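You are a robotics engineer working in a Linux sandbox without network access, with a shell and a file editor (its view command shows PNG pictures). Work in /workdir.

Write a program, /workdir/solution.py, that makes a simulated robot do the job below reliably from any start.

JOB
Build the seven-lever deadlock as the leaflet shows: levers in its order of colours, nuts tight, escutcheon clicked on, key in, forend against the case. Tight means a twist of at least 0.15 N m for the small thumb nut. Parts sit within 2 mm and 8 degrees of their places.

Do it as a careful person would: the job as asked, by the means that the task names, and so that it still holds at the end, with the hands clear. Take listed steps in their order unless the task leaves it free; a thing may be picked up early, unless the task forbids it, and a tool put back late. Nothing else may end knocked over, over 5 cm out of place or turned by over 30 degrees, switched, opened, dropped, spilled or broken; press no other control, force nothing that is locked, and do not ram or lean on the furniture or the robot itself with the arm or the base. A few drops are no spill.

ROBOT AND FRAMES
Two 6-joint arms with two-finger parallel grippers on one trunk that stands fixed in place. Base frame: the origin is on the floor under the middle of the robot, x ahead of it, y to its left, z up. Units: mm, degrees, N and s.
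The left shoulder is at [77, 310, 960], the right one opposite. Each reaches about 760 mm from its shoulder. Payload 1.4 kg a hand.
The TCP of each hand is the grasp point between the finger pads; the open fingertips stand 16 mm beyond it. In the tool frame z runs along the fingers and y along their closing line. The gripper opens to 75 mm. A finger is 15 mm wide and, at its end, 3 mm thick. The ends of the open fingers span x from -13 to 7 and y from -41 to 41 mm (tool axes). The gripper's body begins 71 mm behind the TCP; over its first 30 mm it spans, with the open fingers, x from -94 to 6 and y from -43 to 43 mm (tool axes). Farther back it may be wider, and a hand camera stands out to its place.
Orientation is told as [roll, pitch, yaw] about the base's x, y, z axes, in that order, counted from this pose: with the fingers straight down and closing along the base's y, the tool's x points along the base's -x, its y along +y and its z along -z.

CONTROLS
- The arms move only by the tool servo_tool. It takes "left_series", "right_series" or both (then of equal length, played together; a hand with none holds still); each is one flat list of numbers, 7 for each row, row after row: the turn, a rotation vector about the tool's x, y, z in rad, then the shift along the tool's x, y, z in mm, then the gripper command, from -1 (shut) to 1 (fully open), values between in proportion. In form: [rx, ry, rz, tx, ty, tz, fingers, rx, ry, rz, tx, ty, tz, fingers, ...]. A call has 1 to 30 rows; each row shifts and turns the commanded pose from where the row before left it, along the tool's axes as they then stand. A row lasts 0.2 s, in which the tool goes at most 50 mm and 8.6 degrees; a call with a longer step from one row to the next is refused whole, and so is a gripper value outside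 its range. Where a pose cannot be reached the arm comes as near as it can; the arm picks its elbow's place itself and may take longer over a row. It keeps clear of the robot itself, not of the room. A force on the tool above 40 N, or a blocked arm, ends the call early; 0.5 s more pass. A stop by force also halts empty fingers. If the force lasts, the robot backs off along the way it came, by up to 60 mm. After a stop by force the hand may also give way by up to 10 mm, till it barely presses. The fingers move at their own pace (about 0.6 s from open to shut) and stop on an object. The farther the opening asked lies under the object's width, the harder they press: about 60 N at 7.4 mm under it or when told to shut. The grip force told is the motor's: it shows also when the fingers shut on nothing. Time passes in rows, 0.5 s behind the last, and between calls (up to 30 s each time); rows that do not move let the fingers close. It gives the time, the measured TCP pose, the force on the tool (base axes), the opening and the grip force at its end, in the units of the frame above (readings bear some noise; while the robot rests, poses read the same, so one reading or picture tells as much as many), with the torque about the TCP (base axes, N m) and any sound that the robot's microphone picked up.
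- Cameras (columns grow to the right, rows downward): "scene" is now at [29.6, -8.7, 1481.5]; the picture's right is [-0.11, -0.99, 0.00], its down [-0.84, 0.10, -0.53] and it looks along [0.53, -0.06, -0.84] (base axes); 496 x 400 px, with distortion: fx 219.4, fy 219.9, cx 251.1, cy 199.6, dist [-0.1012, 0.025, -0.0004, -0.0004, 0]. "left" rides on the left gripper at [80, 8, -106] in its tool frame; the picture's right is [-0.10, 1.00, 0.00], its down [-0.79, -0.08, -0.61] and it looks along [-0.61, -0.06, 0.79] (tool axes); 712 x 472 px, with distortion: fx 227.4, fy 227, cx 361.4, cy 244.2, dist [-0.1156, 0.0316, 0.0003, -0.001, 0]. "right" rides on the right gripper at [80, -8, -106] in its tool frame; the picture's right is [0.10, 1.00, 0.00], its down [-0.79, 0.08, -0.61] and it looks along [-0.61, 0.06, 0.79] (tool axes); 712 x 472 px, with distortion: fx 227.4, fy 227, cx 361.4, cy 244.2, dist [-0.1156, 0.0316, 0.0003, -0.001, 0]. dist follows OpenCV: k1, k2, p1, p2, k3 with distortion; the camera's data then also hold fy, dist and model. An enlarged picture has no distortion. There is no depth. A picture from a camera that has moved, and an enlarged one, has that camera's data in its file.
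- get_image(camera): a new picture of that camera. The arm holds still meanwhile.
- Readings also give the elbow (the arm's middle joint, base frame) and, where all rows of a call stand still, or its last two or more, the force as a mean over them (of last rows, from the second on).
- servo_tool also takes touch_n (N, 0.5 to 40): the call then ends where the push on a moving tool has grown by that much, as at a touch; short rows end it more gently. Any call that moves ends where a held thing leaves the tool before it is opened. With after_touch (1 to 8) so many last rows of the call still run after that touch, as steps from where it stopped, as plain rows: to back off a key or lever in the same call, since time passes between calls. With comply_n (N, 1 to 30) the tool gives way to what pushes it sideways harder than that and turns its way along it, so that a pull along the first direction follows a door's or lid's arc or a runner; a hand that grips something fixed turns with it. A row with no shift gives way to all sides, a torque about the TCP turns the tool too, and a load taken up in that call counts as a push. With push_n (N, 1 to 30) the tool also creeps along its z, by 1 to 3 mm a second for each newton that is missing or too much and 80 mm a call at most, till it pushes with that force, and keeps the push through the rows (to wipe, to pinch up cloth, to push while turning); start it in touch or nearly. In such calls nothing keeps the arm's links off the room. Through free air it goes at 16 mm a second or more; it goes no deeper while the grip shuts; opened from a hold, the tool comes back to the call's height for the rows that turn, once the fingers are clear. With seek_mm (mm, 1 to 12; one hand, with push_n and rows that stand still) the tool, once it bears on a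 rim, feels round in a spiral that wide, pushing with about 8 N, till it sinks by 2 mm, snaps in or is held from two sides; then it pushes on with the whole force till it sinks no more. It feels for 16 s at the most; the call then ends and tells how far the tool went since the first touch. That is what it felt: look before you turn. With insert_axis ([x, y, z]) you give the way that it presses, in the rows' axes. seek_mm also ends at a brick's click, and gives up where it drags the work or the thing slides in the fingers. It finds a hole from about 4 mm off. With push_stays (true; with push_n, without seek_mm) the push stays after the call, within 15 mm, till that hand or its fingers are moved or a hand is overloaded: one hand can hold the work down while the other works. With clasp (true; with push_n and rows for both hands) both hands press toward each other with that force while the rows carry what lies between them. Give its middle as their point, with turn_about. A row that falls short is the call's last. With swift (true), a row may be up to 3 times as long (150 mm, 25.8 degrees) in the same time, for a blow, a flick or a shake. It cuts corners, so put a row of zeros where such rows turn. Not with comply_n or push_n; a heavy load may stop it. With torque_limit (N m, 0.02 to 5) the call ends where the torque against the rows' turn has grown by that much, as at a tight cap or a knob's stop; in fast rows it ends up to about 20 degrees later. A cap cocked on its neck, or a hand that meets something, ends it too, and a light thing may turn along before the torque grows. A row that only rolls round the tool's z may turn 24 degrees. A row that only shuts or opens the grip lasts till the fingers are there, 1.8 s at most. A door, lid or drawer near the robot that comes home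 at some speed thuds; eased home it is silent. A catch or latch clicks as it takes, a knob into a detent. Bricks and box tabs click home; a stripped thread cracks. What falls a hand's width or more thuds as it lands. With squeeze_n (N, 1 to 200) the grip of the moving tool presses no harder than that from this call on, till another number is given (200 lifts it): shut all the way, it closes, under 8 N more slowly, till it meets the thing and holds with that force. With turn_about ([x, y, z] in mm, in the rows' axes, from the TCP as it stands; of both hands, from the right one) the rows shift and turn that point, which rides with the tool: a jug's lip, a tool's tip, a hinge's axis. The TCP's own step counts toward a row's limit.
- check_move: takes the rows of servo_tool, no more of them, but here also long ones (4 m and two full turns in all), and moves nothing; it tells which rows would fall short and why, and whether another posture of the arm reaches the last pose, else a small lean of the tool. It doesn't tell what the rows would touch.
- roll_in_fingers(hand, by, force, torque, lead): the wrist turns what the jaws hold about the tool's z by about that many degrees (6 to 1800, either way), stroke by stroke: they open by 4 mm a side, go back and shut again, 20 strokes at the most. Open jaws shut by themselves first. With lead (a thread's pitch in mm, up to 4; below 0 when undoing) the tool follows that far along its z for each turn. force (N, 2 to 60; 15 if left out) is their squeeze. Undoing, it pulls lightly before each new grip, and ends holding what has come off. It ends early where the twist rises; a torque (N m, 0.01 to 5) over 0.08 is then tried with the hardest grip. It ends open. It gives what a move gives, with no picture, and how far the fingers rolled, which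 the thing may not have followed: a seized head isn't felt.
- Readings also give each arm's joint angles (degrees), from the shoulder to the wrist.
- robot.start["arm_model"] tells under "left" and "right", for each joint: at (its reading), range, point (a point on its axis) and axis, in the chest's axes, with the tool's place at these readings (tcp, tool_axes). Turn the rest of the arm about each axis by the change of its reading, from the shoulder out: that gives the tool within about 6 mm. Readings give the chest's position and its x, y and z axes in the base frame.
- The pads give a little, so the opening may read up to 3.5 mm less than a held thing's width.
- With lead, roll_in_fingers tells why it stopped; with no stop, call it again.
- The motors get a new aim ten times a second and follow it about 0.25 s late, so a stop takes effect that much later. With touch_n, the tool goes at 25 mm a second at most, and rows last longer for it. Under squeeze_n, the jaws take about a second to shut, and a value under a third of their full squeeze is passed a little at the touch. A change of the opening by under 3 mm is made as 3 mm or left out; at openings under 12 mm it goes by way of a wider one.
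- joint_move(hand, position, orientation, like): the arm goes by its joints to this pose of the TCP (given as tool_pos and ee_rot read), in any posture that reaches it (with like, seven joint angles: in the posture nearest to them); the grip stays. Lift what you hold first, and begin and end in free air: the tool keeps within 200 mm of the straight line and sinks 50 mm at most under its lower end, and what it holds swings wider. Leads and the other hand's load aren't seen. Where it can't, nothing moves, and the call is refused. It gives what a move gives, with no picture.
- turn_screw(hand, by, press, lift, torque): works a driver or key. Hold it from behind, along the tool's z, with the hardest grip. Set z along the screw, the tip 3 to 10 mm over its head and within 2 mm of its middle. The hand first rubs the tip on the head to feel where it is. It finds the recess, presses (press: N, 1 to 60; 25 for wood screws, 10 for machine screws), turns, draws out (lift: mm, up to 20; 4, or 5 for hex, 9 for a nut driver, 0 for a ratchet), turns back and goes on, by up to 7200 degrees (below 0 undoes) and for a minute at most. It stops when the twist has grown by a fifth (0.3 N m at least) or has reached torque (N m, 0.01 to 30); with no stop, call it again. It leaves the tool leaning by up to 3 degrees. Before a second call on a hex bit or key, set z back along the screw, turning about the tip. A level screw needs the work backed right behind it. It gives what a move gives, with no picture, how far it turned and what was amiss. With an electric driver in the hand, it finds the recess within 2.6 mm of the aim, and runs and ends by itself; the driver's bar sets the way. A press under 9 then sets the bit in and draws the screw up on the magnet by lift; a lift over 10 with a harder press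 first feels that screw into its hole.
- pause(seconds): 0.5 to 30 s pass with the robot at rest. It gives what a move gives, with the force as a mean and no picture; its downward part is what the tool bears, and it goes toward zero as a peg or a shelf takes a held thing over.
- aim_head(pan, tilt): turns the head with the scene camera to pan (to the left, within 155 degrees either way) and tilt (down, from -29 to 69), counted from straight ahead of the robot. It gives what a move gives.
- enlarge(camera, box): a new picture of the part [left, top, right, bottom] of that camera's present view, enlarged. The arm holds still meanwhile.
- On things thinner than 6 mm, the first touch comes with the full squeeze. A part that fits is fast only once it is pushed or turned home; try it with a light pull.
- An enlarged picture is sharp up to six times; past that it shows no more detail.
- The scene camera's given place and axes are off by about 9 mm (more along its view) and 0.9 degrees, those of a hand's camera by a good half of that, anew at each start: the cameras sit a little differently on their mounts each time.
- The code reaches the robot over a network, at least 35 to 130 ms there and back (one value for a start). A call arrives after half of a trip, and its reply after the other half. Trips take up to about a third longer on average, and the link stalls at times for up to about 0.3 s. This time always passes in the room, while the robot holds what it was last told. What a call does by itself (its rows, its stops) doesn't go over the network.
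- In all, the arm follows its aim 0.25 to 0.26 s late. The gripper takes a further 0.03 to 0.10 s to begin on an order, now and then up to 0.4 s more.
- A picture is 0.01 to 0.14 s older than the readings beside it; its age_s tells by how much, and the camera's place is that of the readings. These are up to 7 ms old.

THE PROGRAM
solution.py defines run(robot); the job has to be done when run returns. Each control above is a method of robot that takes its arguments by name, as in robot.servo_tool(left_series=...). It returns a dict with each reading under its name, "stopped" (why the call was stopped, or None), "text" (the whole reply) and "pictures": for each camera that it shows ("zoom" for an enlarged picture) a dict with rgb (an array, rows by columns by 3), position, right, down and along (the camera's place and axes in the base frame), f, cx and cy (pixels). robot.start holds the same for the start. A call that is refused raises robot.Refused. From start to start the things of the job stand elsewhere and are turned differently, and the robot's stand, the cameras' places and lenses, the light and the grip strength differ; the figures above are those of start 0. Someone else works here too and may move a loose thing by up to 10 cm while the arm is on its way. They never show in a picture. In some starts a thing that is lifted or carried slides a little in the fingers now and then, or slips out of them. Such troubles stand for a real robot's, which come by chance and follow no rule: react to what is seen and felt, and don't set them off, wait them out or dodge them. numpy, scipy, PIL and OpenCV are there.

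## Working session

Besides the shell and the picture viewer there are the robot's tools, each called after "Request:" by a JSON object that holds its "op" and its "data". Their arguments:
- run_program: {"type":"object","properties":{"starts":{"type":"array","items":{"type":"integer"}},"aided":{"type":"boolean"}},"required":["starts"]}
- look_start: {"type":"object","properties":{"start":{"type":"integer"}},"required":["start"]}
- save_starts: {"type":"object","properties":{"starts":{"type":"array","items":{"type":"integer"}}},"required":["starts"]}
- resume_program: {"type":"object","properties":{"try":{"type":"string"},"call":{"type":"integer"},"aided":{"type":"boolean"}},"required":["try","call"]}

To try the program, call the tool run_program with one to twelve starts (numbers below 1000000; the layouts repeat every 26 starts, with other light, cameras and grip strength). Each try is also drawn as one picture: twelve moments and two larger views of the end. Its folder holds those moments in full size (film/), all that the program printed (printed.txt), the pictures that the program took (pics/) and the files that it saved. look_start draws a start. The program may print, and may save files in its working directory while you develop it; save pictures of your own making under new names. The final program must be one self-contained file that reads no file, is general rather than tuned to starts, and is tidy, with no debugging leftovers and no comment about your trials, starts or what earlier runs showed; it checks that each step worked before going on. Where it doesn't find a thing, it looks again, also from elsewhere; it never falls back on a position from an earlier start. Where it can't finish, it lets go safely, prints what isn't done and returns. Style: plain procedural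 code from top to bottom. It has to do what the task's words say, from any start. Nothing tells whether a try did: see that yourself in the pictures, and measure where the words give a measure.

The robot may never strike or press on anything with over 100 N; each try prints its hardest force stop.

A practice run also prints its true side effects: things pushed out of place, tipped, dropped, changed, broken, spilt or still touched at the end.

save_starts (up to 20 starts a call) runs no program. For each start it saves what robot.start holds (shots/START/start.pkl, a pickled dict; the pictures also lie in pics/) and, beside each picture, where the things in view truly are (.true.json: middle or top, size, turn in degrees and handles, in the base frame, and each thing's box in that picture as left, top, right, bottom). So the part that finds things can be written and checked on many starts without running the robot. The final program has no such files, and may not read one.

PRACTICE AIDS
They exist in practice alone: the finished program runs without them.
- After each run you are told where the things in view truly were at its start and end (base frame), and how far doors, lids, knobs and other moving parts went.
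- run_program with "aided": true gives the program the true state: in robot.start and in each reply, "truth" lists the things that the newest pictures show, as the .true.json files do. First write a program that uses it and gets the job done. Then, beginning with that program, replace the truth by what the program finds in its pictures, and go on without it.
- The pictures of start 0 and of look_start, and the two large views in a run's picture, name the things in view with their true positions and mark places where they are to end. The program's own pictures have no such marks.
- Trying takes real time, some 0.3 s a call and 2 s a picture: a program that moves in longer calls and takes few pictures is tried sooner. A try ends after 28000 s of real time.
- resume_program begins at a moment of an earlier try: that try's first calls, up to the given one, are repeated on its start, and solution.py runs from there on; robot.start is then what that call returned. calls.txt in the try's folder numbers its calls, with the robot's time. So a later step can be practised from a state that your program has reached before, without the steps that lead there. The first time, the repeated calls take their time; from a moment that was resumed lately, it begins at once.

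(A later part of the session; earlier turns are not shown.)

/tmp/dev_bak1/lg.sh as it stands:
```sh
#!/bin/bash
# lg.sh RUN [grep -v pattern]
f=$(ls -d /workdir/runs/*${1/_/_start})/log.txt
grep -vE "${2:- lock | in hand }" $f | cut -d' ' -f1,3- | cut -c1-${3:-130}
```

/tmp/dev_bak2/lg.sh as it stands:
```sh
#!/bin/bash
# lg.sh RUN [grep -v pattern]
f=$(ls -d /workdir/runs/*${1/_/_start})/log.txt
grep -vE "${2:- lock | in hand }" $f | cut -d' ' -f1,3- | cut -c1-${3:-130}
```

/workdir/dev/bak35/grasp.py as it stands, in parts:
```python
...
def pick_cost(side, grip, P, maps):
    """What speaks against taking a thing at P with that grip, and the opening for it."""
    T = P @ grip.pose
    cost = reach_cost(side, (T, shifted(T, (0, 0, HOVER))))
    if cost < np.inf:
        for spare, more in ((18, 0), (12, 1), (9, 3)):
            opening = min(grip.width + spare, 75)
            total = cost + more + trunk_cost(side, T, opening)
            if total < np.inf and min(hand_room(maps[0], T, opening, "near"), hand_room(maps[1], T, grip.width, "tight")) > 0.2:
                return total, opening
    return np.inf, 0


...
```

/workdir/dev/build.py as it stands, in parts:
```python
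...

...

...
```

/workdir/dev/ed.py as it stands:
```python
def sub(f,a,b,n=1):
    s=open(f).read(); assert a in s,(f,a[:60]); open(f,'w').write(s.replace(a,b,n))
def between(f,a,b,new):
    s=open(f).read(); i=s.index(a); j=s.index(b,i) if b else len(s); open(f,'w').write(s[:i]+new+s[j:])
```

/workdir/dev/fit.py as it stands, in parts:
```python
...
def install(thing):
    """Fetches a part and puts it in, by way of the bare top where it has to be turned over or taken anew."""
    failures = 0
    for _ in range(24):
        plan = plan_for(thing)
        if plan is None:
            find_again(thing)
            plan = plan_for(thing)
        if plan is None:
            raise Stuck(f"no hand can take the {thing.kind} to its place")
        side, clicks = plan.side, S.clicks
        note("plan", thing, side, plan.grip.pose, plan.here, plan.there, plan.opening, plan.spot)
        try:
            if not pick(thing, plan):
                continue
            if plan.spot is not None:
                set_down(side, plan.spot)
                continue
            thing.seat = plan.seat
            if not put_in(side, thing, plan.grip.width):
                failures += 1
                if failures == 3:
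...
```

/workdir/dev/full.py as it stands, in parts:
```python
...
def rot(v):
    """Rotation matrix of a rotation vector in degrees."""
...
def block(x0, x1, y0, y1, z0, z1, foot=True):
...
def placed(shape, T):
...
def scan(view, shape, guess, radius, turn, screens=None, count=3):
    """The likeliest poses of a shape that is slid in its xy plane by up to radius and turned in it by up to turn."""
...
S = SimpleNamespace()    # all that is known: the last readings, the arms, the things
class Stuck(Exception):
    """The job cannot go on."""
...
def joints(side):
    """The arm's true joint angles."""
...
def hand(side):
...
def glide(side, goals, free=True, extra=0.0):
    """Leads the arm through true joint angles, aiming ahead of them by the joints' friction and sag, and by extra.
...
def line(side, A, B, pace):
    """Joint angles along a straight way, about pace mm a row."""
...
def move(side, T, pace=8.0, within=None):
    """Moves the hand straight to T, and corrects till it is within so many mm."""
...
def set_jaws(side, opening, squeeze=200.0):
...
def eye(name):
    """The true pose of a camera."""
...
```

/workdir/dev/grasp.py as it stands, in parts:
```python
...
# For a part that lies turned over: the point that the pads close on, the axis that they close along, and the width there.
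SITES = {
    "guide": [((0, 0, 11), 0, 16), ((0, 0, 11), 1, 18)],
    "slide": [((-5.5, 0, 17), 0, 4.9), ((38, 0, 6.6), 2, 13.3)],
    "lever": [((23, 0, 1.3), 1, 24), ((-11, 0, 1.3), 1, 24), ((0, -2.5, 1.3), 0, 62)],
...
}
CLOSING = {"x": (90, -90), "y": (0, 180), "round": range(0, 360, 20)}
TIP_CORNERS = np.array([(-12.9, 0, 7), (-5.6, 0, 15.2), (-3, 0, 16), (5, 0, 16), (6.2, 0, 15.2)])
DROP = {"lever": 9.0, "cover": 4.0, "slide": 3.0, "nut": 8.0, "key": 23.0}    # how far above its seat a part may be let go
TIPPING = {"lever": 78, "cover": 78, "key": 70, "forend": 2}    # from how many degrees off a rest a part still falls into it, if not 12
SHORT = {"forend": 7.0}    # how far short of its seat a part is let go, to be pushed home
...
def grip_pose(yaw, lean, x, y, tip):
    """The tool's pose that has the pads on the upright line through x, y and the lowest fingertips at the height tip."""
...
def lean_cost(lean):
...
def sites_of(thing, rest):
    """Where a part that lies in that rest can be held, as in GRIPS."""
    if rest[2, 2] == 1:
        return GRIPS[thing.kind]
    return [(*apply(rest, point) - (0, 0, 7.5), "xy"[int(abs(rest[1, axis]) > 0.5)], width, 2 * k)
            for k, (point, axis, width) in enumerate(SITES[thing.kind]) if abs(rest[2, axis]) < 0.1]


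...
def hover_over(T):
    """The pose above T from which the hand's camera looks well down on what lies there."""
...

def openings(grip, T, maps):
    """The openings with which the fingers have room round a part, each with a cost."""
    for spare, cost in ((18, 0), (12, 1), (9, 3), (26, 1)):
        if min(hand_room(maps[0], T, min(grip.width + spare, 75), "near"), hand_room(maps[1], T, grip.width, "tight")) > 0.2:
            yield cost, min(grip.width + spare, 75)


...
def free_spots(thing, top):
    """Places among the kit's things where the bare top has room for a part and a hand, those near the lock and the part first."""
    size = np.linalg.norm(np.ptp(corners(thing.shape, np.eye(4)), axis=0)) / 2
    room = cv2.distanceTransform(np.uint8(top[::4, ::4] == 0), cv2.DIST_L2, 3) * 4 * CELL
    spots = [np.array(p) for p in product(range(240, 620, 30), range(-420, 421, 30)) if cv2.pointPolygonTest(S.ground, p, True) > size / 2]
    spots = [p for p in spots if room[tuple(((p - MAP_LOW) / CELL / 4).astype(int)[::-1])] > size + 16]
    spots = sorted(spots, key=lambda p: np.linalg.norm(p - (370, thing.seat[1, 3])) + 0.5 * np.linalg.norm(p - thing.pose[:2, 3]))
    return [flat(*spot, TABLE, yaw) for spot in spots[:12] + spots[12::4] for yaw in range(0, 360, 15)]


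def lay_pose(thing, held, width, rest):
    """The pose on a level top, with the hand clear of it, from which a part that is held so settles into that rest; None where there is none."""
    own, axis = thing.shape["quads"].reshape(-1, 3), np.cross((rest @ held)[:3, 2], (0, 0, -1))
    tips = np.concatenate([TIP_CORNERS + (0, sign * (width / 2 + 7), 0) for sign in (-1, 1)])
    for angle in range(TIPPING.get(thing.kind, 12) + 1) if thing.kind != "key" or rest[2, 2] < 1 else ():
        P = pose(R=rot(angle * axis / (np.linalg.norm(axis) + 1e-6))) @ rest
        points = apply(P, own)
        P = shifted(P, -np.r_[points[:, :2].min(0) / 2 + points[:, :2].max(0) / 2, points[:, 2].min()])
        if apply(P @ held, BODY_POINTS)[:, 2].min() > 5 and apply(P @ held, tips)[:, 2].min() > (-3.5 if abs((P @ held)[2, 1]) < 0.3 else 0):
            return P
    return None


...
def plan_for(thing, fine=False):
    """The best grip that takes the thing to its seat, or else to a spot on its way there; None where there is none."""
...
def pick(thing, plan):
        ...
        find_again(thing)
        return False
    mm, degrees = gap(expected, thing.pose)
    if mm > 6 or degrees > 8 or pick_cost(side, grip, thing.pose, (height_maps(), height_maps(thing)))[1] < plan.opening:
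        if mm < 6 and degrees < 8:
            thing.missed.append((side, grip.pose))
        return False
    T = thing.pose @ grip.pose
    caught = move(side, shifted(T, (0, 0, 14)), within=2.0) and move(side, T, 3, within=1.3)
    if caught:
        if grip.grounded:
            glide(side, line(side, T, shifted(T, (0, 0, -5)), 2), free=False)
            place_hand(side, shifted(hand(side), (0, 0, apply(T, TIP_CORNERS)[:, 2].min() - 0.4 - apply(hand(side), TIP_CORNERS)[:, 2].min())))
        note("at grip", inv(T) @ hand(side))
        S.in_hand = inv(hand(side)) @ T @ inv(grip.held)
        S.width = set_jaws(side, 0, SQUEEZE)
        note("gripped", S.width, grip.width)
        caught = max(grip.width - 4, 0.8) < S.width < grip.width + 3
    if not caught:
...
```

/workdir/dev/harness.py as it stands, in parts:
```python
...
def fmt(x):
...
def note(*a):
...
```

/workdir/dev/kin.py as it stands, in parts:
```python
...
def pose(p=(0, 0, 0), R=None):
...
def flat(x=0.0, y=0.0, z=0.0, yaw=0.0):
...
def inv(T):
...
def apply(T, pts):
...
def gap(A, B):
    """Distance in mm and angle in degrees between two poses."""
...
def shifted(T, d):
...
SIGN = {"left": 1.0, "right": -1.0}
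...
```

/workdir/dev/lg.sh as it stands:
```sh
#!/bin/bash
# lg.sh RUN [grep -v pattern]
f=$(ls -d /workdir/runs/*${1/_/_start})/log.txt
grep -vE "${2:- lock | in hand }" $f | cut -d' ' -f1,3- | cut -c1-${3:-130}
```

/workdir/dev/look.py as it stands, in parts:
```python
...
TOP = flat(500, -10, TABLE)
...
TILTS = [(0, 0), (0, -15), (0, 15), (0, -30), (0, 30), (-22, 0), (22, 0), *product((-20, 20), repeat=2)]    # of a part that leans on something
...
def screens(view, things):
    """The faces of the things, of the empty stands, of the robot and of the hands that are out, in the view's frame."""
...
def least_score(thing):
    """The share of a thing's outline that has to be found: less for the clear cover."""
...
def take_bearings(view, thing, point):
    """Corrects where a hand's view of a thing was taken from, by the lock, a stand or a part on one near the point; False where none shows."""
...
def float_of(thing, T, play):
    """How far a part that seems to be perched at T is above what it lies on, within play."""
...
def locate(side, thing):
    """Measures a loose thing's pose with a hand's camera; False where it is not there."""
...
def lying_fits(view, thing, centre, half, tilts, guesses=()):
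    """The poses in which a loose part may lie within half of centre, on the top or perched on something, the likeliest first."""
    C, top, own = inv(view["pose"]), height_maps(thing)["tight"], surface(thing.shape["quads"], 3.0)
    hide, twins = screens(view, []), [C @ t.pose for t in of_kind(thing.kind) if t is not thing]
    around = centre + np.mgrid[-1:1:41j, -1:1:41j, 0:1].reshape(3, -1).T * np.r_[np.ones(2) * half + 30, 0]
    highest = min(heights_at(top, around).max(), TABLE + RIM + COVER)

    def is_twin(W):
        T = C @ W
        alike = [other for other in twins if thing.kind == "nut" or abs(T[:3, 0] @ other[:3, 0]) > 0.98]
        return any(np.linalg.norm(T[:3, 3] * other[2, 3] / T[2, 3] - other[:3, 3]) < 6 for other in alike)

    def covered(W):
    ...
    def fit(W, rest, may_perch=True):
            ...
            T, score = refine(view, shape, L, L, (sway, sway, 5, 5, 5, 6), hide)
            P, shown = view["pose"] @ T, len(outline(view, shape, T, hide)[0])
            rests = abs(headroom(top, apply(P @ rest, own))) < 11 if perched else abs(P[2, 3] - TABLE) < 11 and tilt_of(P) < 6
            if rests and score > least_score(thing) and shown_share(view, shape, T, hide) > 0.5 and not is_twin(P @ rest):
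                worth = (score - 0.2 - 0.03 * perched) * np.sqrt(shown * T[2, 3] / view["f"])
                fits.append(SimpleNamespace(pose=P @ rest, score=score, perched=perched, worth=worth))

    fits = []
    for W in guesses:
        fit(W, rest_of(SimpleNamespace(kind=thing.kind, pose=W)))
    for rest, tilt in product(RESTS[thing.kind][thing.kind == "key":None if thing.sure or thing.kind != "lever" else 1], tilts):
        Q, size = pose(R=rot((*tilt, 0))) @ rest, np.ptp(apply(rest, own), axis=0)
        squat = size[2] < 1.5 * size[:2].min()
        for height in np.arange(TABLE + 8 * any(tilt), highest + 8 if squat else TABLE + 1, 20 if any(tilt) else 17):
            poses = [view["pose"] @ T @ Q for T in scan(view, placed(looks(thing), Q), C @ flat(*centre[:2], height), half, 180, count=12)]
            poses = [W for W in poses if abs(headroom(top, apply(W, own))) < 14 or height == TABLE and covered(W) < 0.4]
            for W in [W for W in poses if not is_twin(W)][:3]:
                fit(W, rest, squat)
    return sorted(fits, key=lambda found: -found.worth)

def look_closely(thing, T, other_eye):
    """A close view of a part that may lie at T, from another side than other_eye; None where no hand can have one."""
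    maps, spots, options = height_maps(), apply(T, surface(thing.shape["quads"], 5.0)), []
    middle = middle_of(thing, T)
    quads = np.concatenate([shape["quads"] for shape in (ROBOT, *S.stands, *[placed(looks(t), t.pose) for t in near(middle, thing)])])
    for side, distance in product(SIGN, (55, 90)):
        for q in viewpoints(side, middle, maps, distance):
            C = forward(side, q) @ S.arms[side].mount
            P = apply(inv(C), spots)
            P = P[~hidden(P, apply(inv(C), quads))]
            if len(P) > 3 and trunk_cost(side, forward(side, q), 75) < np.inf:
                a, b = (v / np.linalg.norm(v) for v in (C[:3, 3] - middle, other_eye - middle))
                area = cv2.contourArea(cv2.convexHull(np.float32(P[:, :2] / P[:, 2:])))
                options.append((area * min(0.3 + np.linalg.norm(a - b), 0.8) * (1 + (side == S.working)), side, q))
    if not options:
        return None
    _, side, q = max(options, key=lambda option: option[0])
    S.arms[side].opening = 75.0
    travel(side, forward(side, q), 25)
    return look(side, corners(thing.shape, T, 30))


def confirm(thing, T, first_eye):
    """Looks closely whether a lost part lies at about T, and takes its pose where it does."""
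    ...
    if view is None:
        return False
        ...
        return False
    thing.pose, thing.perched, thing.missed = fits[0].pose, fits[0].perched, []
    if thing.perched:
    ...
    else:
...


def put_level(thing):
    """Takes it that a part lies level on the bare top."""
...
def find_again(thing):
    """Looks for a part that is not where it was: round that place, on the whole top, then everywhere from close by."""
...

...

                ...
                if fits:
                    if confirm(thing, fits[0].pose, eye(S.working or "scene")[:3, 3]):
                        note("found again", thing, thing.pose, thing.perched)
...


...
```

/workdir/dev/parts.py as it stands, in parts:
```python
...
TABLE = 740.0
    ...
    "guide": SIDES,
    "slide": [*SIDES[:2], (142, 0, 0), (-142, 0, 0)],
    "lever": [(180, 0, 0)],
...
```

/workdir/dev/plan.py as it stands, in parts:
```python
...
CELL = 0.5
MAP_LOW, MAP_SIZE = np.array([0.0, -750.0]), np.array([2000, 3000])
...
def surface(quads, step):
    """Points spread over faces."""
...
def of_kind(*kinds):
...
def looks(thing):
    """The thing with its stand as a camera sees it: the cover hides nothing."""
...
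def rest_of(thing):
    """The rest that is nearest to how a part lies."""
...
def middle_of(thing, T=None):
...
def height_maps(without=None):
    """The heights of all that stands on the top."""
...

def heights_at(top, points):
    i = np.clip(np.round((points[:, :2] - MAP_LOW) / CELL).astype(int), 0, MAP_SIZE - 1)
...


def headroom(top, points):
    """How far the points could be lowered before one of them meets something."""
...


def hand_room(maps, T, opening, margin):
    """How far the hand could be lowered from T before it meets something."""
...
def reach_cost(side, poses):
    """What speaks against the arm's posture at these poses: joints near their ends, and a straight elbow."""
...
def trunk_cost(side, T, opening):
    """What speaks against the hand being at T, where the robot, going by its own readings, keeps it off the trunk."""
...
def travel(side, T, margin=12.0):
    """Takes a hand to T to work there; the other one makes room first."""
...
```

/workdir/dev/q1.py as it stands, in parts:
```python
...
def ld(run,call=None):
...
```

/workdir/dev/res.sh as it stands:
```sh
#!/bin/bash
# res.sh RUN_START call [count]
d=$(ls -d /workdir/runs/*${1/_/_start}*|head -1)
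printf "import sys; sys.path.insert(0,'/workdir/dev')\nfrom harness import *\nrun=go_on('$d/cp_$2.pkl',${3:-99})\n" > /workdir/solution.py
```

View /workdir/pics/m.png

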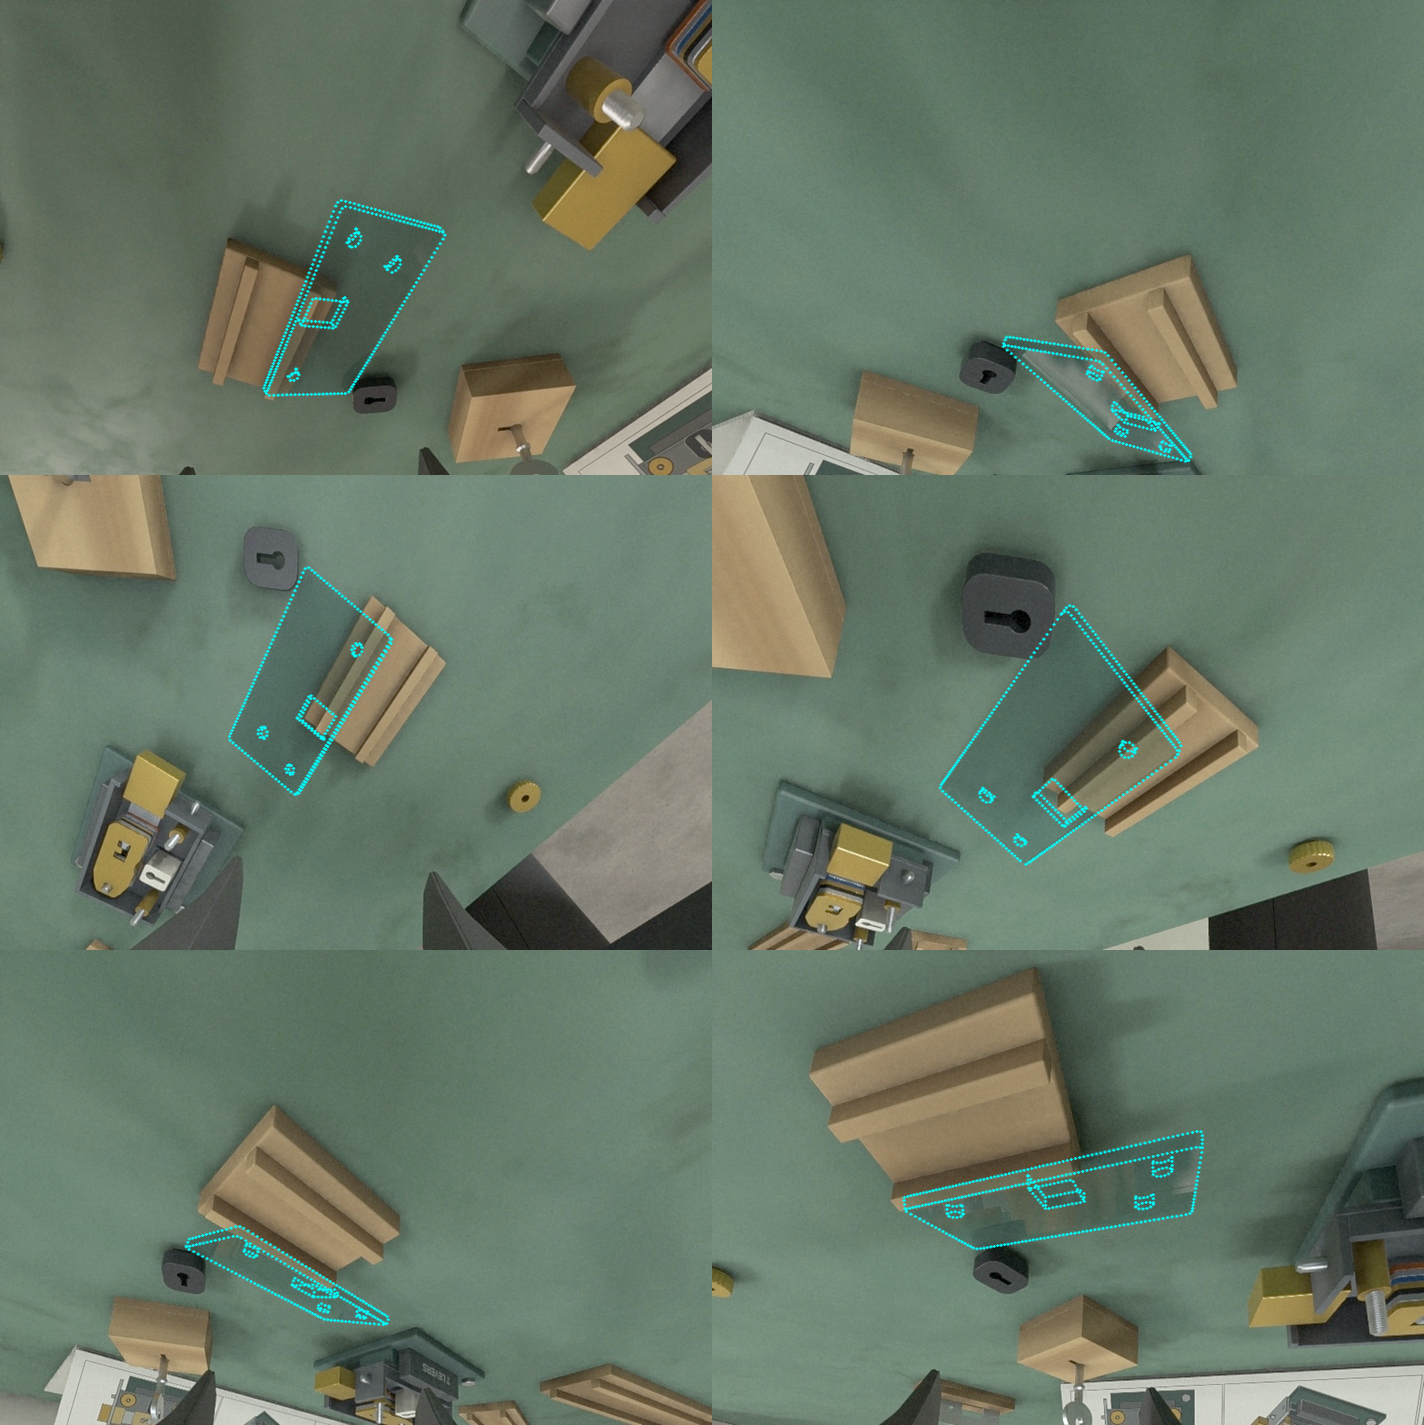

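```bash
cd /workdir/dev; cat > e.py <<'EOF'
from ed import *
sub('parts.py','(142, 0, 0), (-142, 0, 0)]','(142, 0, 0), (-142, 0, 0), (179.5, 0, -13.8)]')
sub('grasp.py','''((38, 0, 6.6), 2, 13.3)],''','''((38, 0, 6.6), 2, 13.3), ((36, 0, -2), 1, 25.6)],''')
sub('look.py','''    hide, twins = screens(view, []), [C @ t.pose for t in of_kind(thing.kind) if t is not thing]
''','''    twins, leaflet = [C @ t.pose for t in of_kind(thing.kind) if t is not thing], of_kind("leaflet")[0]
    hide = np.concatenate([screens(view, []), 0.2 * apply(C @ leaflet.pose, block(-218, 218, -3, 305, -1, 0)["quads"])])
''')
sub('look.py','''    for W in guesses:
        fit(W, rest_of(SimpleNamespace(kind=thing.kind, pose=W)))
''','''    for W, z in product(guesses, (-5, 0, 5)):
        rest = rest_of(SimpleNamespace(kind=thing.kind, pose=W))
        for T in scan(view, placed(looks(thing), rest), C @ W @ inv(rest) @ flat(z=z), 12, 6, hide, 2):
            fit(view["pose"] @ T @ rest, rest)
''')
between('look.py','def confirm','    thing.pose, thing.perched, thing.missed = fits[0]','''def confirm(thing, found):
    """Looks closely whether a lost part lies as it was found, and takes its pose where it does."""
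    view, middle = look_closely(thing, found.pose), middle_of(thing, found.pose)
    if view is None:
        return False
    play = 2 if take_bearings(view, thing, middle) else 10
    fits = lying_fits(view, thing, middle, 20, TILTS[:1], [found.pose])
    if (fits or [found])[0].perched:
        fits = sorted(fits + lying_fits(view, thing, middle, 20, TILTS[1:]), key=lambda fit: -fit.worth)
    note("confirm", thing, found.pose, [(f.score, f.worth, f.pose) for f in fits[:2]])
    agreed = fits and max(gap(fits[0].pose, found.pose)) < 12
    if not fits or max(fits[0].score - 0.05, agreed * (fits[0].score + found.score) / 2) < least_score(thing) + 0.04:
        return False
''')
sub('look.py','''confirm(thing, fits[0].pose, eye(S.working or "scene")[:3, 3])''','confirm(thing, fits[0])')
sub('look.py','''def look_closely(thing, T, other_eye):
    """A close view of a part that may lie at T, from another side than other_eye; None where no hand can have one."""''',
'''def look_closely(thing, T):
    """A close view of a part that may lie at T, from another side than the last view; None where no hand can have one."""''')
sub('look.py','''    middle = middle_of(thing, T)
    quads = np''','''    middle, other_eye = middle_of(thing, T), eye(S.working or "scene")[:3, 3]
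    quads = np''')
sub('grasp.py','''def openings(grip, T, maps):''','''def dip_of(T, spare):
    """How much lower the lower finger of a tilted hand is for being open by spare; it slides up as it shuts."""
    return abs(T[2, 1]) * (spare / 2 + 3)


def openings(grip, T, maps):''')
sub('grasp.py','''        if min(hand_room(maps[0], T, min(grip.width + spare, 75), "near"), hand_room(maps[1], T, grip.width, "tight")) > 0.2:
            yield cost, min(grip.width + spare, 75)''','''        opening = min(grip.width + spare, 75)
        if min(hand_room(maps[0], T, opening, "near") + dip_of(T, spare), hand_room(maps[1], T, grip.width, "tight") + dip_of(T, 0)) > 0.2:
            yield cost + dip_of(T, spare), opening''')
sub('grasp.py','''    caught = move(side, shifted(T, (0, 0, 14)), within=2.0) and move(side, T, 3, within=1.3)
    if caught:
        if grip.grounded:''','''    dip = dip_of(T, plan.opening - grip.width)
    caught = move(side, shifted(T, (0, 0, 14 + dip)), within=2.0) and move(side, shifted(T, (0, 0, dip)), 3, within=1.3)
    if caught:
        if dip > 0.3:
            glide(side, line(side, hand(side), shifted(T, (0, 0, -1)), 2), free=False)
        elif grip.grounded:''')
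sub('grasp.py','''    room = cv2.distanceTransform(np.uint8(top[::4, ::4] == 0), cv2.DIST_L2, 3) * 4 * CELL
''','''    room = bare_room(top)
''')
sub('grasp.py','''if room[tuple(((p - MAP_LOW) / CELL / 4).astype(int)[::-1])] > size + 16]''','''if map_at(room, p[None]) > size + 16]''')
between('plan.py','def heights_at','def headroom','''def bare_room(top):
    """A map of how far the top is bare all round."""
    return cv2.distanceTransform(np.uint8(top == 0), cv2.DIST_L2, 3) * CELL


def map_at(grid, points):
    i = np.clip(np.round((points[:, :2] - MAP_LOW) / CELL).astype(int), 0, MAP_SIZE - 1)
    return grid[i[:, 1], i[:, 0]]


def heights_at(top, points):
    return TABLE + map_at(top, points) / 10


''')
sub('grasp.py','''CLOSING = {''','''TOPPLES = {"slide": (38, 0, 6.6), "nut": (0, 0, 7), "escutcheon": (0, 0, 8), "key": (0, 0, 59)}    # where a part on its side is pushed over
CLOSING = {''')
open('grasp.py','a').write('''

def sweeps(thing, top):
    """Ways for the fingertips that tip a part off its side, or else drag it toward free room: a cost, the start and the shift."""
    own, normal = apply(thing.pose, surface(thing.shape["quads"], 2.0)), thing.pose[:3, 0 if thing.kind == "key" else 2]
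    middle, room = apply(thing.pose, TOPPLES[thing.kind]) if thing.kind in TOPPLES else own.mean(0), bare_room(top)
    level = normal * (1, 1, 0) / (np.linalg.norm(normal[:2]) + 1e-9)
    if thing.kind in TOPPLES and abs(normal[2]) < 0.85:
        middle[2] = own[:, 2].max() - 8
        ways = [(middle - 32 * way, 56 * way) for way in (-level, level)[:1 + (thing.kind == "key")]]
    else:
        spot = max(own, key=lambda p: p[2] - 0.7 * np.linalg.norm((p - middle)[:2]))
        ways = [(spot - (0, 0, 4), length * flat(yaw=yaw)[:3, 0]) for length in (20, 35) for yaw in range(0, 360, 30)]
        ways = [way for way in ways if min(headroom(top, own + s * way[1]) for s in (0.3, 0.6, 1)) > min(headroom(top, own), 0) - 1.5]
    ways = [way for way in ways if cv2.pointPolygonTest(S.ground, (middle + way[1])[:2], True) > -20 or way[1] @ (TOP[:3, 3] - middle) > 0]
    return [(-map_at(room, own + shift).clip(0, 20).mean(), start, shift) for start, shift in ways]


def nudge(thing):
    """Shifts a part that no grip fits with the shut fingers, where they have room for that."""
    maps, options = height_maps(thing), []
    for (cost, start, shift), side, yaw, lean in product(sweeps(thing, maps["tight"]), SIGN, range(-120, 121, 30), (0, -20, -40)):
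        T = grip_pose(yaw, lean, *start)
        poses = [shifted(T, s * shift + (0, 0, 4)) for s in (0, 0.3, 0.6, 1)]
        cost += reach_cost(side, (hover_over(T), T, poses[-1])) + max(trunk_cost(side, P, 0) for P in poses) + lean_cost(lean)
        if cost < np.inf and min(hand_room(maps, P, 0, "near") for P in poses) > 0:
            options.append((cost + abs(T[:3, 0] @ shift) / 15, side, T, shift))
    if options:
        _, side, T, shift = min(options, key=lambda option: option[0])
        note("nudge", thing, side, T, shift)
        S.arms[side].opening, expected = 75.0, middle_of(thing)
        travel(side, hover_over(T))
        if locate(side, thing):
            T = shifted(T, middle_of(thing) - expected)
            set_jaws(side, 0)
            move(side, shifted(T, (0, 0, 10)), 4, within=1.5)
            glide(side, line(side, hand(side), T, 2) + line(side, T, shifted(T, shift), 2.5), free=False)
            glide(side, [joints(side)] * 2, free=False)
            move(side, shifted(hand(side), (0, 0, 30)), 4)
''')
sub('fit.py','''        if plan is None:
            find_again(thing)
            plan = plan_for(thing)
        if plan is None:
            raise Stuck(f"no hand can take the {thing.kind} to its place")
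''','''        if plan is None:
            nudges += 1
            if nudges > 5:
                raise Stuck(f"no hand can take the {thing.kind} to its place")
            if thing.sure:
                nudge(thing)
            find_again(thing)
            continue
''')
sub('fit.py','    failures = 0\n','    failures = nudges = 0\n')
EOF
python3 e.py; python3 build.py; cat kin.py | sed -n 1,129p | grep -n -A12 'def tool_pose\|def joint_room\|^Q_LOW\|^Q_HIGH' | head -70; cat p2.py; cat p3.py
```

```text
2315 lines
65:Q_LOW = np.array([-148.0, -88, 25, -88, 2, -118])
66:Q_HIGH = np.array([173.0, 118, 175, 88, 178, 118])
67-SHOULDER_Z = 960.0
68-UPPER, FORE, FORE_BEND = 264.0, np.hypot(60, 245), np.degrees(np.arctan2(60, 245))
69-WRIST, HAND_Z, HAND_X = 74.0, 166.3, 44.0
70-
71-
72-def links(side, q):
73-    """Elbow, wrist joint, wrist centre and tool pose for the six joint angles."""
74-    s = SIGN[side]
75-    R = rot((0, 0, -s * q[0]))
76-    p = np.array([60.0, 300 * s, SHOULDER_Z]) + R @ (20, 0, 0)
77-    elbow = p + R @ rot((0, q[1], 0)) @ (0, 0, UPPER)
78-    joint = elbow + R @ rot((0, q[1] + q[2], 0)) @ (-60, 0, 245)
--
110:def joint_room(q):
111-    """The least room left to a joint's end, in degrees."""
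112-    return min((q - Q_LOW).min(), (Q_HIGH - q).min())
113-
114-
115-def read_pose(reply, side):
116-    R = Rotation.from_euler("xyz", reply[side + "_ee_rot"], degrees=True).as_matrix()
117-    return pose(reply[side + "_tool_pos"], R @ FINGERS_DOWN)
118-
119-
120:def tool_pose(p, yaw=0.0, lean=0.0):
121-    """Fingers down, turned by yaw about the vertical, then leaned about their closing line."""
122-    return pose(p, rot((0, 0, yaw)) @ FINGERS_DOWN @ rot((0, lean, 0)))
123-
124-
125-def jacobian(side, q):
126-    """Shift (mm) and turn (rad) of the tool, in base axes, for each radian of each joint."""
127-    T = forward(side, q)
128-    steps = [forward(side, q + 0.01 * e) for e in np.eye(6)]
129-    return np.array([np.r_[S[:3, 3] - T[:3, 3], np.radians(rotvec(S[:3, :3] @ T[:3, :3].T))] for S in steps]).T / np.radians(0.01)
import pickle,sys,time,numpy as np,full as F
from full import S,SimpleNamespace as NS
np.set_printoptions(precision=1,suppress=True,linewidth=200)
S.arms={s:NS(usual=np.zeros(6)) for s in F.SIGN}
L=pickle.load(open('layouts.pkl','rb'))
NM={'deadlock slide':'slide','key guide':'guide','keyhole escutcheon':'escutcheon','deadlock lever':'lever','small thumb nut':'nut','deadlock cover':'cover','deadlock key':'key','deadlock forend':'forend'}
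def setup(n):
    cx,cy=L[n]['case']
    S.things=[NS(kind='case',shape=F.SHAPES['case'],stand=None,built=True,pose=F.flat(cx,cy,740,-90))]; S.stands=[]; S.held=None; S.working=None
    for t in L[n]['things']:
        k=NM.get(t['name'])
        if k: S.things.append(NS(kind=k,shape=F.SHAPES[k],stand=F.STANDS[k][1] if k in F.STANDS else None,built=False,missed=[],perched=False,sure=True,pose=F.flat(*t['centre'][:2],t['foot_top_z'][0],t['yaw']),colour=np.zeros(3)))
    S.watching=None; S.ground=F.cv2.convexHull(np.float32(np.concatenate([F.corners(F.looks(t),t.pose)[:,:2] for t in S.things]+[[(cx+130,cy+200),(cx+130,cy-200)]])))
    S.colours=np.zeros((7,3)); return F.build_order()
def done(t):
    if t.stand is not None: S.stands.append(F.placed(t.stand,t.pose))
    t.pose=t.seat; t.stand=None; t.built=True
if __name__=='__main__':
  for n in range(20):
    O=setup(n)
    for t in O[:-1]: done(t)
    t=O[-1]; maps=(F.height_maps(),F.height_maps(t)); out=[]
    for side in F.SIGN:
      for yaw in (90,-90):
        a=b=c=''
        for lean in range(-80,81,10):
            G=F.pose(R=F.rot((0,0,yaw))@F.FINGERS_DOWN@F.rot((0,lean,0)))@F.flat(-.4,0,-10); G=F.shifted(G,(0,-40,18-F.apply(G,F.TIP_CORNERS)[:,2].min()))
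            g=NS(pose=G,width=4); p=F.pick_cost(side,g,t.pose,maps)[0]<np.inf; s=F.seat_cost(side,g,t,maps[1])[0]<np.inf
            rp=F.reach_cost(side,[t.pose@G])<np.inf; rs=F.reach_cost(side,[t.seat@G])<np.inf
            a+='P' if p else '-' if rp else '.'; b+='S' if s else '-' if rs else '.'
        if yaw==90: out.append(a+' '+b)
    print(f'{n:2}',*out,t.pose[:2,3],L[n]['case'][0].round(),sep='  ')
from p2 import *
F.note=lambda *a:None
rng=np.random.default_rng(int(sys.argv[1])); kinds=sys.argv[3:] or list(F.TUMBLES)
for it in range(int(sys.argv[2])):
  for kind in kinds:
    n=int(rng.integers(20)); O=setup(n); t=[t for t in O if t.kind==kind][0]
    for u in O[:[id(u) for u in O].index(id(t))]: done(u)
    if t.stand is not None: S.stands.append(F.placed(t.stand,t.pose)); t.stand=None
    top=F.height_maps(t)['near']; k=int(rng.integers(1,len(F.RESTS[kind]))); a=t.pose[:2,3].copy(); own=F.surface(t.shape['quads'],4)
    while True:
        p=a+rng.uniform()*(t.seat[:2,3]-a)+rng.normal(0,20,2); t.pose=F.flat(*p,740,rng.uniform(0,360))@F.RESTS[kind][k]
        if F.headroom(top,F.apply(t.pose,own)*(1,1,0))>-741: break
    print(n,kind,k,p.round(),end=': '); t0=time.time()
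    for step in range(6):
        pl=F.plan_for(t)
        if pl is None: print('NONE',end=' '); break
        ln=lambda T: np.degrees(np.arctan2(T[2,0],-T[2,2]))
        print(f"{pl.side[0]} {ln(t.pose@pl.grip.pose):.0f}",end='')
        if pl.spot is None: print(f'>seat {ln(pl.seat@pl.grip.pose):.0f}',end=' '); break
        t.pose=pl.spot; R=F.rest_of(t); L=t.pose@F.inv(R); print(f'>{ln(pl.spot@pl.grip.pose):.0f} up{R[2,2]:.0f} off{F.tilt_of(L):.0f} {L[:2,3].round()};',end=' ')
        t.pose=F.flat(*L[:2,3],740,F.yaw_of(L))@R
    print(f'{time.time()-t0:.0f}s',flush=True)
```

```bash
cd /workdir/dev; cat > p4.py <<'EOF'
from f1 import *
from harness import fmt
F.note=lambda *a: print('   ',*[fmt(x) for x in a])
class Stop(Exception): pass
def tr(*a): raise Stop
F.travel=tr
for run,call,kind,P in (('37_2',148,'slide',None),('37_4',159,'slide',None),('37_15',529,'cover',pose((441.9,-102.3,752.2),rot((-17.9,16.4,-86.6)))),('37_2',160,'key',pose((473,-90,749),rot((61.4,75.3,79.4))))):
    ld(run,call); t=of_kind(kind)[0]; t0=time.time()
    if P is not None:
        t.pose=P; t.perched=kind=='cover'
        if t.perched: t.pose=shifted(P,(0,0,-float_of(t,P,2))); print(t.pose[2,3])
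        else: put_level(t)
    p=plan_for(t); print(run,kind,p and [fmt(x) for x in (p.side,p.grip.pose,p.here,p.there,p.opening,p.spot)],round(time.time()-t0))
    try: F.nudge(t)
    except Stop: pass
    print(round(time.time()-t0))
EOF
mkdir -p /tmp/w; cd /tmp/w; timeout 570 python3 /workdir/dev/p4.py
```

```text
37_2 slide None 1
    nudge slide left [300.2 137.4 774.4|0.0 180.0 0.0] [ 12.4 -54.6   0. ]
1
37_4 slide ['right', '[34.6 -0.0 -10.6|1.1 6.8 12.0]', '7.78', 'inf', '51.60', '[299.9 -0.2 761.5|-86.1 149.2 6.6]'] 4
4
754.2
37_15 cover ['right', '[4.8 -0.0 14.8|-173.5 0.0 48.1]', '7.03', '0.83', '75', 'None'] 0
    nudge cover right [442.1 -96.8 770.4|90.0 155.9 0.0] [30.3 17.5  0. ]
3
37_2 key None 1
1
```

```bash
cd /workdir/dev; ./res.sh 37_2 148 1; cat ../solution.py
```

```text
import sys; sys.path.insert(0,'/workdir/dev')
from harness import *
run=go_on('/workdir/runs/037_start2/cp_148.pkl',1)
```

Request:
{"op": "resume_program", "data": {"try": "037_start2", "call": 148, "aided": true}}

```text
start 2: the program ran to its end; ended at 563 s after 47 calls; force stops 0; side effects: none; picture: runs/038_start2/film.png
truly, at the start (base frame, mm): deadlock slide middle [236.0, 73.0, 751.0], turned 13.0 degrees; key guide middle [347.0, -235.0, 751.0], turned 137.0 degrees; deadlock lever middle [267.0, 305.0, 759.0], turned -153.0 degrees; deadlock lever middle [421.0, 308.0, 759.0], turned 174.0 degrees; deadlock lever middle [217.0, 410.0, 759.0], turned -153.0 degrees; deadlock lever middle [415.0, 192.0, 759.0], turned 179.0 degrees; deadlock lever middle [292.0, 253.0, 759.0], turned -158.0 degrees; deadlock lever middle [242.0, 357.0, 759.0], turned -154.0 degrees; deadlock lever middle [418.0, 250.0, 759.0], turned 179.0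 degrees; deadlock cover middle [373.0, -76.0, 760.0], turned -117.0 degrees; deadlock key middle [521.0, -131.0, 781.0], turned -72.0 degrees; deadlock forend middle [527.0, -318.0, 763.0], turned -80.0 degrees; small thumb nut middle [197.0, -199.0, 745.0], turned 19.0 degrees; small thumb nut middle [438.0, -309.0, 745.0], turned 43.0 degrees; keyhole escutcheon middle [281.0, -250.0, 746.0], turned 85.0 degrees; short lever rest middle [418.0, 250.0, 749.0], turned -93.0 degrees
truly, at the end (base frame, mm): deadlock slide middle [257.0, 84.0, 750.0], turned -92.0 degrees; key guide middle [370.0, 49.0, 776.0], turned -90.0 degrees; deadlock lever middle [267.0, 305.0, 759.0], turned -153.0 degrees; deadlock lever middle [421.0, 308.0, 759.0], turned 174.0 degrees; deadlock lever middle [217.0, 410.0, 759.0], turned -153.0 degrees; deadlock lever middle [415.0, 192.0, 759.0], turned 179.0 degrees; deadlock lever middle [292.0, 253.0, 759.0], turned -158.0 degrees; deadlock lever middle [242.0, 357.0, 759.0], turned -154.0 degrees; deadlock lever middle [418.0, 250.0, 759.0], turned 179.0 degrees; deadlock cover middle [373.0, -76.0, 760.0], turned -117.0 degrees; deadlock key middle [521.0, -131.0, 781.0], turned -72.0 degrees; deadlock forend middle [527.0, -318.0, 763.0], turned -80.0 degrees; small thumb nut middle [197.0, -199.0, 745.0], turned 19.0 degrees; small thumb nut middle [438.0, -309.0, 745.0], turned 43.0 degrees; keyhole escutcheon middle [281.0, -250.0, 746.0], turned 85.0 degrees; latch plate middle [285.0, -611.0, 760.0], turned 3.0 degrees
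Stopped: no hand can take the slide to its place. Not done: rest.
```

```bash
cd /workdir/dev; ls ../runs | tail -2; ./lg.sh 38_2 'sight|let go| lock |bearings|in hand' 150 | head -60
```

```text
037_start9
038_start2
148 v34 nudge slide left [300.2 137.4 774.4|0.0 180.0 0.0] [ 12.4 -54.6   0. ]
151 v35 locate slide (0.81) [1.8 4.6 0.1|-0.3 0.2 0.5]
158 v36 lying slide ((0.87 7.96 [268.0 90.2 758.7|-139.7 30.4 -10.3]) (0.87 7.92 [268.1 90.2 758.7|-139.7 30.4 -10.3]) (0.86 7.90 [268.0 90.2 758.7|-1
161 v37 confirm slide [268.0 90.2 758.7|-139.7 30.4 -10.3] ((0.91 7.56 [268.9 90.8 758.7|-139.3 30.6 -9.9]) (0.91 7.55 [268.9 90.8 758.7|-139.3 30.6 -
161 v37 found again slide [268.7 90.8 758.5|-139.2 30.4 -10.5] False
161 v37 nudge slide left [318.6 107.5 774.4|46.6 173.9 0.0] [-23.3 -50.9   0. ]
163 v38 locate slide (0.82) [0.4 -1.2 0.2|-0.5 0.3 0.4]
170 v39 lying slide ((0.80 7.41 [260.0 83.9 757.9|-126.1 73.3 -24.5]) (0.80 7.37 [260.0 83.9 757.8|-126.1 73.3 -24.5]) (0.51 3.11 [321.6 58.4 767.6|-5
172 v40 confirm slide [260.0 83.9 757.9|-126.1 73.3 -24.5] ((0.74 6.32 [261.6 82.7 759.1|-126.6 73.3 -23.3]) (0.74 6.24 [261.6 82.3 758.8|-126.7 73.2 
172 v40 found again slide [261.1 82.7 758.5|-125.7 72.4 -24.9] False
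172 v40 nudge slide left [311.5 67.6 774.4|90.0 155.9 0.0] [-48.4 -28.1   0. ]
174 v41 locate slide (0.79) [-0.7 -1.0 0.9|-0.6 0.2 -0.2]
182 v42 lying slide ((0.73 6.28 [244.7 81.4 758.8|-103.3 108.7 -37.0]) (0.72 6.11 [244.7 81.4 758.7|-103.3 108.7 -37.0]) (0.59 4.61 [246.3 80.9 755.9|
185 v43 confirm slide [244.7 81.4 758.8|-103.3 108.7 -37.0] ((0.76 6.34 [246.2 81.2 759.9|-103.5 108.6 -36.0]) (0.75 6.19 [246.2 80.9 759.6|-103.5 108
185 v43 found again slide [245.9 81.4 758.5|-103.3 108.0 -37.2] False
188 v44 lying slide ((0.71 5.92 [245.7 83.9 756.1|-103.2 108.7 -37.1]) (0.70 5.85 [245.7 83.9 756.1|-103.2 108.7 -37.1]) (0.70 5.84 [245.7 83.9 756.1|
190 v45 confirm slide [245.7 83.9 756.1|-103.2 108.7 -37.1] ((0.69 5.89 [246.2 81.6 759.2|-103.2 108.7 -36.5]) (0.68 5.84 [246.2 81.6 759.3|-103.4 108
190 v45 found again slide [246.0 81.7 758.5|-103.0 108.3 -37.3] False
192 v46 lying slide ((0.72 6.45 [246.8 82.1 758.0|-103.1 108.8 -36.7]) (0.72 6.44 [246.8 82.1 758.0|-103.1 108.8 -36.7]) (0.49 3.00 [319.9 70.5 767.4|
194 v47 confirm slide [246.8 82.1 758.0|-103.1 108.8 -36.7] ((0.72 5.96 [246.4 80.7 759.4|-103.6 108.6 -36.0]) (0.72 5.94 [246.4 80.5 759.2|-103.7 108
194 v47 found again slide [246.1 80.8 758.5|-103.3 108.0 -37.2] False
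```

```bash
cd /workdir/dev; cat > e.py <<'EOF'
from ed import *
between('grasp.py','SITES = {','TOPPLES =','''X_AXIS, Y_AXIS, Z_AXIS = np.eye(3)
SITES = {
    "guide": [((0, 0, 11), X_AXIS, 16), ((0, 0, 11), Y_AXIS, 18)],
    "slide": [((-5.5, 0, 17), X_AXIS, 4.9), ((36, 0, 6.6), Z_AXIS, 13.3), ((36, 0, -2), Y_AXIS, 25.6),
              *[((34, 0.9 * sign, 5.5), (0, 0.788 * sign, 0.616), 28.4) for sign in (-1, 1)]],
    "lever": [((23, 0, 1.3), Y_AXIS, 24), ((-11, 0, 1.3), Y_AXIS, 24), ((0, -2.5, 1.3), X_AXIS, 62)],
    "cover": [((x, 0, 2), Y_AXIS, 58) for x in (-25, 0, 25)],
    "nut": [((0, 0, 7), X_AXIS, 20.5), ((0, 0, 7), Y_AXIS, 20.5)],
    "escutcheon": [((0, 0, 8), X_AXIS, 21.6), ((0, 0, 8), Y_AXIS, 26.6)],
    "key": [((0, 0, 29), Y_AXIS, 5.5), ((0, 0, 59), Y_AXIS, 25.6), ((0, 0, 57), X_AXIS, 3.7)],
    "forend": [((0, -23.75, 13.75), Y_AXIS, 40.5), ((0, 33.75, 13.75), Y_AXIS, 20.5), ((0, -10, 17), Z_AXIS, 34)],
}
''')
sub('grasp.py','int(abs(rest[1, axis]) > 0.5)','int(abs(rest[1, :3] @ axis) > 0.5)')
sub('grasp.py','if abs(rest[2, axis]) < 0.1]','if abs(rest[2, :3] @ axis) < 0.1]')
sub('grasp.py','"key": 70, "forend": 2}','"key": 70, "slide": 23, "forend": 2}')
sub('grasp.py','sign * (width / 2 + 7), 0) for','sign * (width / 2 + 3.5), 0) for')
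sub('grasp.py','''        middle[2] = own[:, 2].max() - 8
        ways = [(middle - 32 * way, 56 * way) for''','''        middle[2] = own[:, 2].max() - 17
        ways = [(middle - 27 * way, 48 * way + (0, 0, 20)) for''')
EOF
python3 e.py; python3 build.py; cd /tmp/w; timeout 300 python3 /workdir/dev/p4.py; cd /workdir/dev; timeout 280 python3 p3.py 5 14 slide
```

```text
2317 lines
37_2 slide ['right', '[34.0 -6.2 -1.3|-8.6 -55.3 -159.8]', '8.42', 'inf', '46.40', '[390.0 -218.5 757.4|-110.0 0.7 0.7]'] 10
    nudge slide left [301.3 132.5 765.4|0.0 180.0 0.0] [ 10.6 -46.8  20. ]
10
37_4 slide ['right', '[34.6 -0.0 -10.6|1.1 6.8 12.0]', '7.78', 'inf', '51.60', '[301.1 -4.0 758.5|21.6 -164.3 -56.6]'] 13
13
754.2
37_15 cover ['right', '[4.8 -0.0 14.8|-173.5 0.0 48.1]', '7.03', '0.83', '75', 'None'] 0
    nudge cover right [442.1 -96.8 770.4|90.0 155.9 0.0] [30.3 17.5  0. ]
3
37_2 key None 1
1
13 slide 5 [ 303. -176.]: r 20>29 up-1 off0 [450. -90.]; r -0>0 up0 off21 [ 449. -182.]; r 20>-52 up1 off18 [451. -92.]; l -24>seat -24 26s
6 slide 3 [403. -81.]: r 0>0 up0 off21 [359. -58.]; r 20>-52 up1 off18 [358. -60.]; r 12>seat 12 17s
2 slide 1 [266.  63.]: r 0>0 up0 off0 [270. -30.]; r 20>-52 up1 off18 [ 360. -212.]; r -10>seat -10 5s
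19 slide 2 [644. -73.]: NONE 1s
9 slide 2 [ 387. -102.]: r 20>-52 up1 off18 [360. -62.]; r -17>seat -17 7s
3 slide 4 [ 318. -165.]: r -0>-0 up0 off21 [328. 121.]; l 20>-52 up1 off18 [ 301. -268.]; r 0>seat 0 9s
2 slide 4 [242.  45.]: r 37>37 up-1 off0 [ 360. -210.]; r 0>0 up0 off21 [270. -33.]; r 20>-52 up1 off18 [270. -32.]; r -10>seat -10 12s
8 slide 3 [ 328. -120.]: r 0>0 up0 off21 [328.   1.]; r 20>-52 up1 off18 [329. -31.]; l -17>seat -17 23s
12 slide 5 [355.  10.]: r -35>0 up0 off17 [330. -32.]; r 20>-52 up1 off18 [361.  -2.]; l -17>seat -17 34s
0 slide 1 [ 435. -258.]: r 20>-52 up1 off18 [ 448. -269.]; r 12>seat 12 2s
10 slide 3 [656. -73.]: r -35>-35 up-1 off0 [390. -60.]; r 0>0 up0 off21 [421. -62.]; r 20>-52 up1 off18 [388. -61.]; r 24>seat 24 21s
6 slide 1 [366. -72.]: r -35>46 up1 off9 [391. -31.]; r -24>seat -24 6s
9 slide 5 [ 334. -163.]: l -47>0 up0 off16 [ 390. -298.]; r 20>-52 up1 off18 [358. -61.]; l -24>seat -24 22s
10 slide 2 [662. -72.]: NONE 1s
```

Request:
{"op": "resume_program", "data": {"try": "037_start2", "call": 148, "aided": true}}

```text
start 2: the program ran to its end; ended at 1264 s after 308 calls; force stops 0; side effects: none; picture: runs/039_start2/film.png
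truly, at the start (base frame, mm): deadlock slide middle [236.0, 73.0, 751.0], turned 13.0 degrees; key guide middle [347.0, -235.0, 751.0], turned 137.0 degrees; deadlock lever middle [267.0, 305.0, 759.0], turned -153.0 degrees; deadlock lever middle [421.0, 308.0, 759.0], turned 174.0 degrees; deadlock lever middle [217.0, 410.0, 759.0], turned -153.0 degrees; deadlock lever middle [415.0, 192.0, 759.0], turned 179.0 degrees; deadlock lever middle [292.0, 253.0, 759.0], turned -158.0 degrees; deadlock lever middle [242.0, 357.0, 759.0], turned -154.0 degrees; deadlock lever middle [418.0, 250.0, 759.0], turned 179.0 degrees; deadlock cover middle [373.0, -76.0, 760.0], turned -117.0 degrees; deadlock key middle [521.0, -131.0, 781.0], turned -72.0 degrees; deadlock forend middle [527.0, -318.0, 763.0], turned -80.0 degrees; small thumb nut middle [197.0, -199.0, 745.0], turned 19.0 degrees; small thumb nut middle [438.0, -309.0, 745.0], turned 43.0 degrees; keyhole escutcheon middle [281.0, -250.0, 746.0], turned 85.0 degrees; short lever rest middle [418.0, 250.0, 749.0], turned -93.0 degrees
truly, at the end (base frame, mm): deadlock slide middle [400.0, -219.0, 751.0], turned 10.0 degrees; key guide middle [370.0, 49.0, 776.0], turned -90.0 degrees; deadlock lever middle [267.0, 305.0, 759.0], turned -153.0 degrees; deadlock lever middle [421.0, 308.0, 759.0], turned 174.0 degrees; deadlock lever middle [217.0, 410.0, 759.0], turned -153.0 degrees; deadlock lever middle [415.0, 192.0, 759.0], turned 179.0 degrees; deadlock lever middle [292.0, 253.0, 759.0], turned -158.0 degrees; deadlock lever middle [242.0, 357.0, 759.0], turned -154.0 degrees; deadlock lever middle [418.0, 250.0, 759.0], turned 179.0 degrees; deadlock cover middle [373.0, -76.0, 760.0], turned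 -117.0 degrees; deadlock key middle [526.0, -138.0, 781.0], turned -69.0 degrees; deadlock forend middle [527.0, -318.0, 763.0], turned -80.0 degrees; small thumb nut middle [197.0, -199.0, 745.0], turned 19.0 degrees; small thumb nut middle [438.0, -309.0, 745.0], turned 43.0 degrees; keyhole escutcheon middle [281.0, -250.0, 746.0], turned 85.0 degrees; latch plate middle [285.0, -611.0, 760.0], turned 3.0 degrees
Stopped: the slide cannot be taken. Not done: rest.
```

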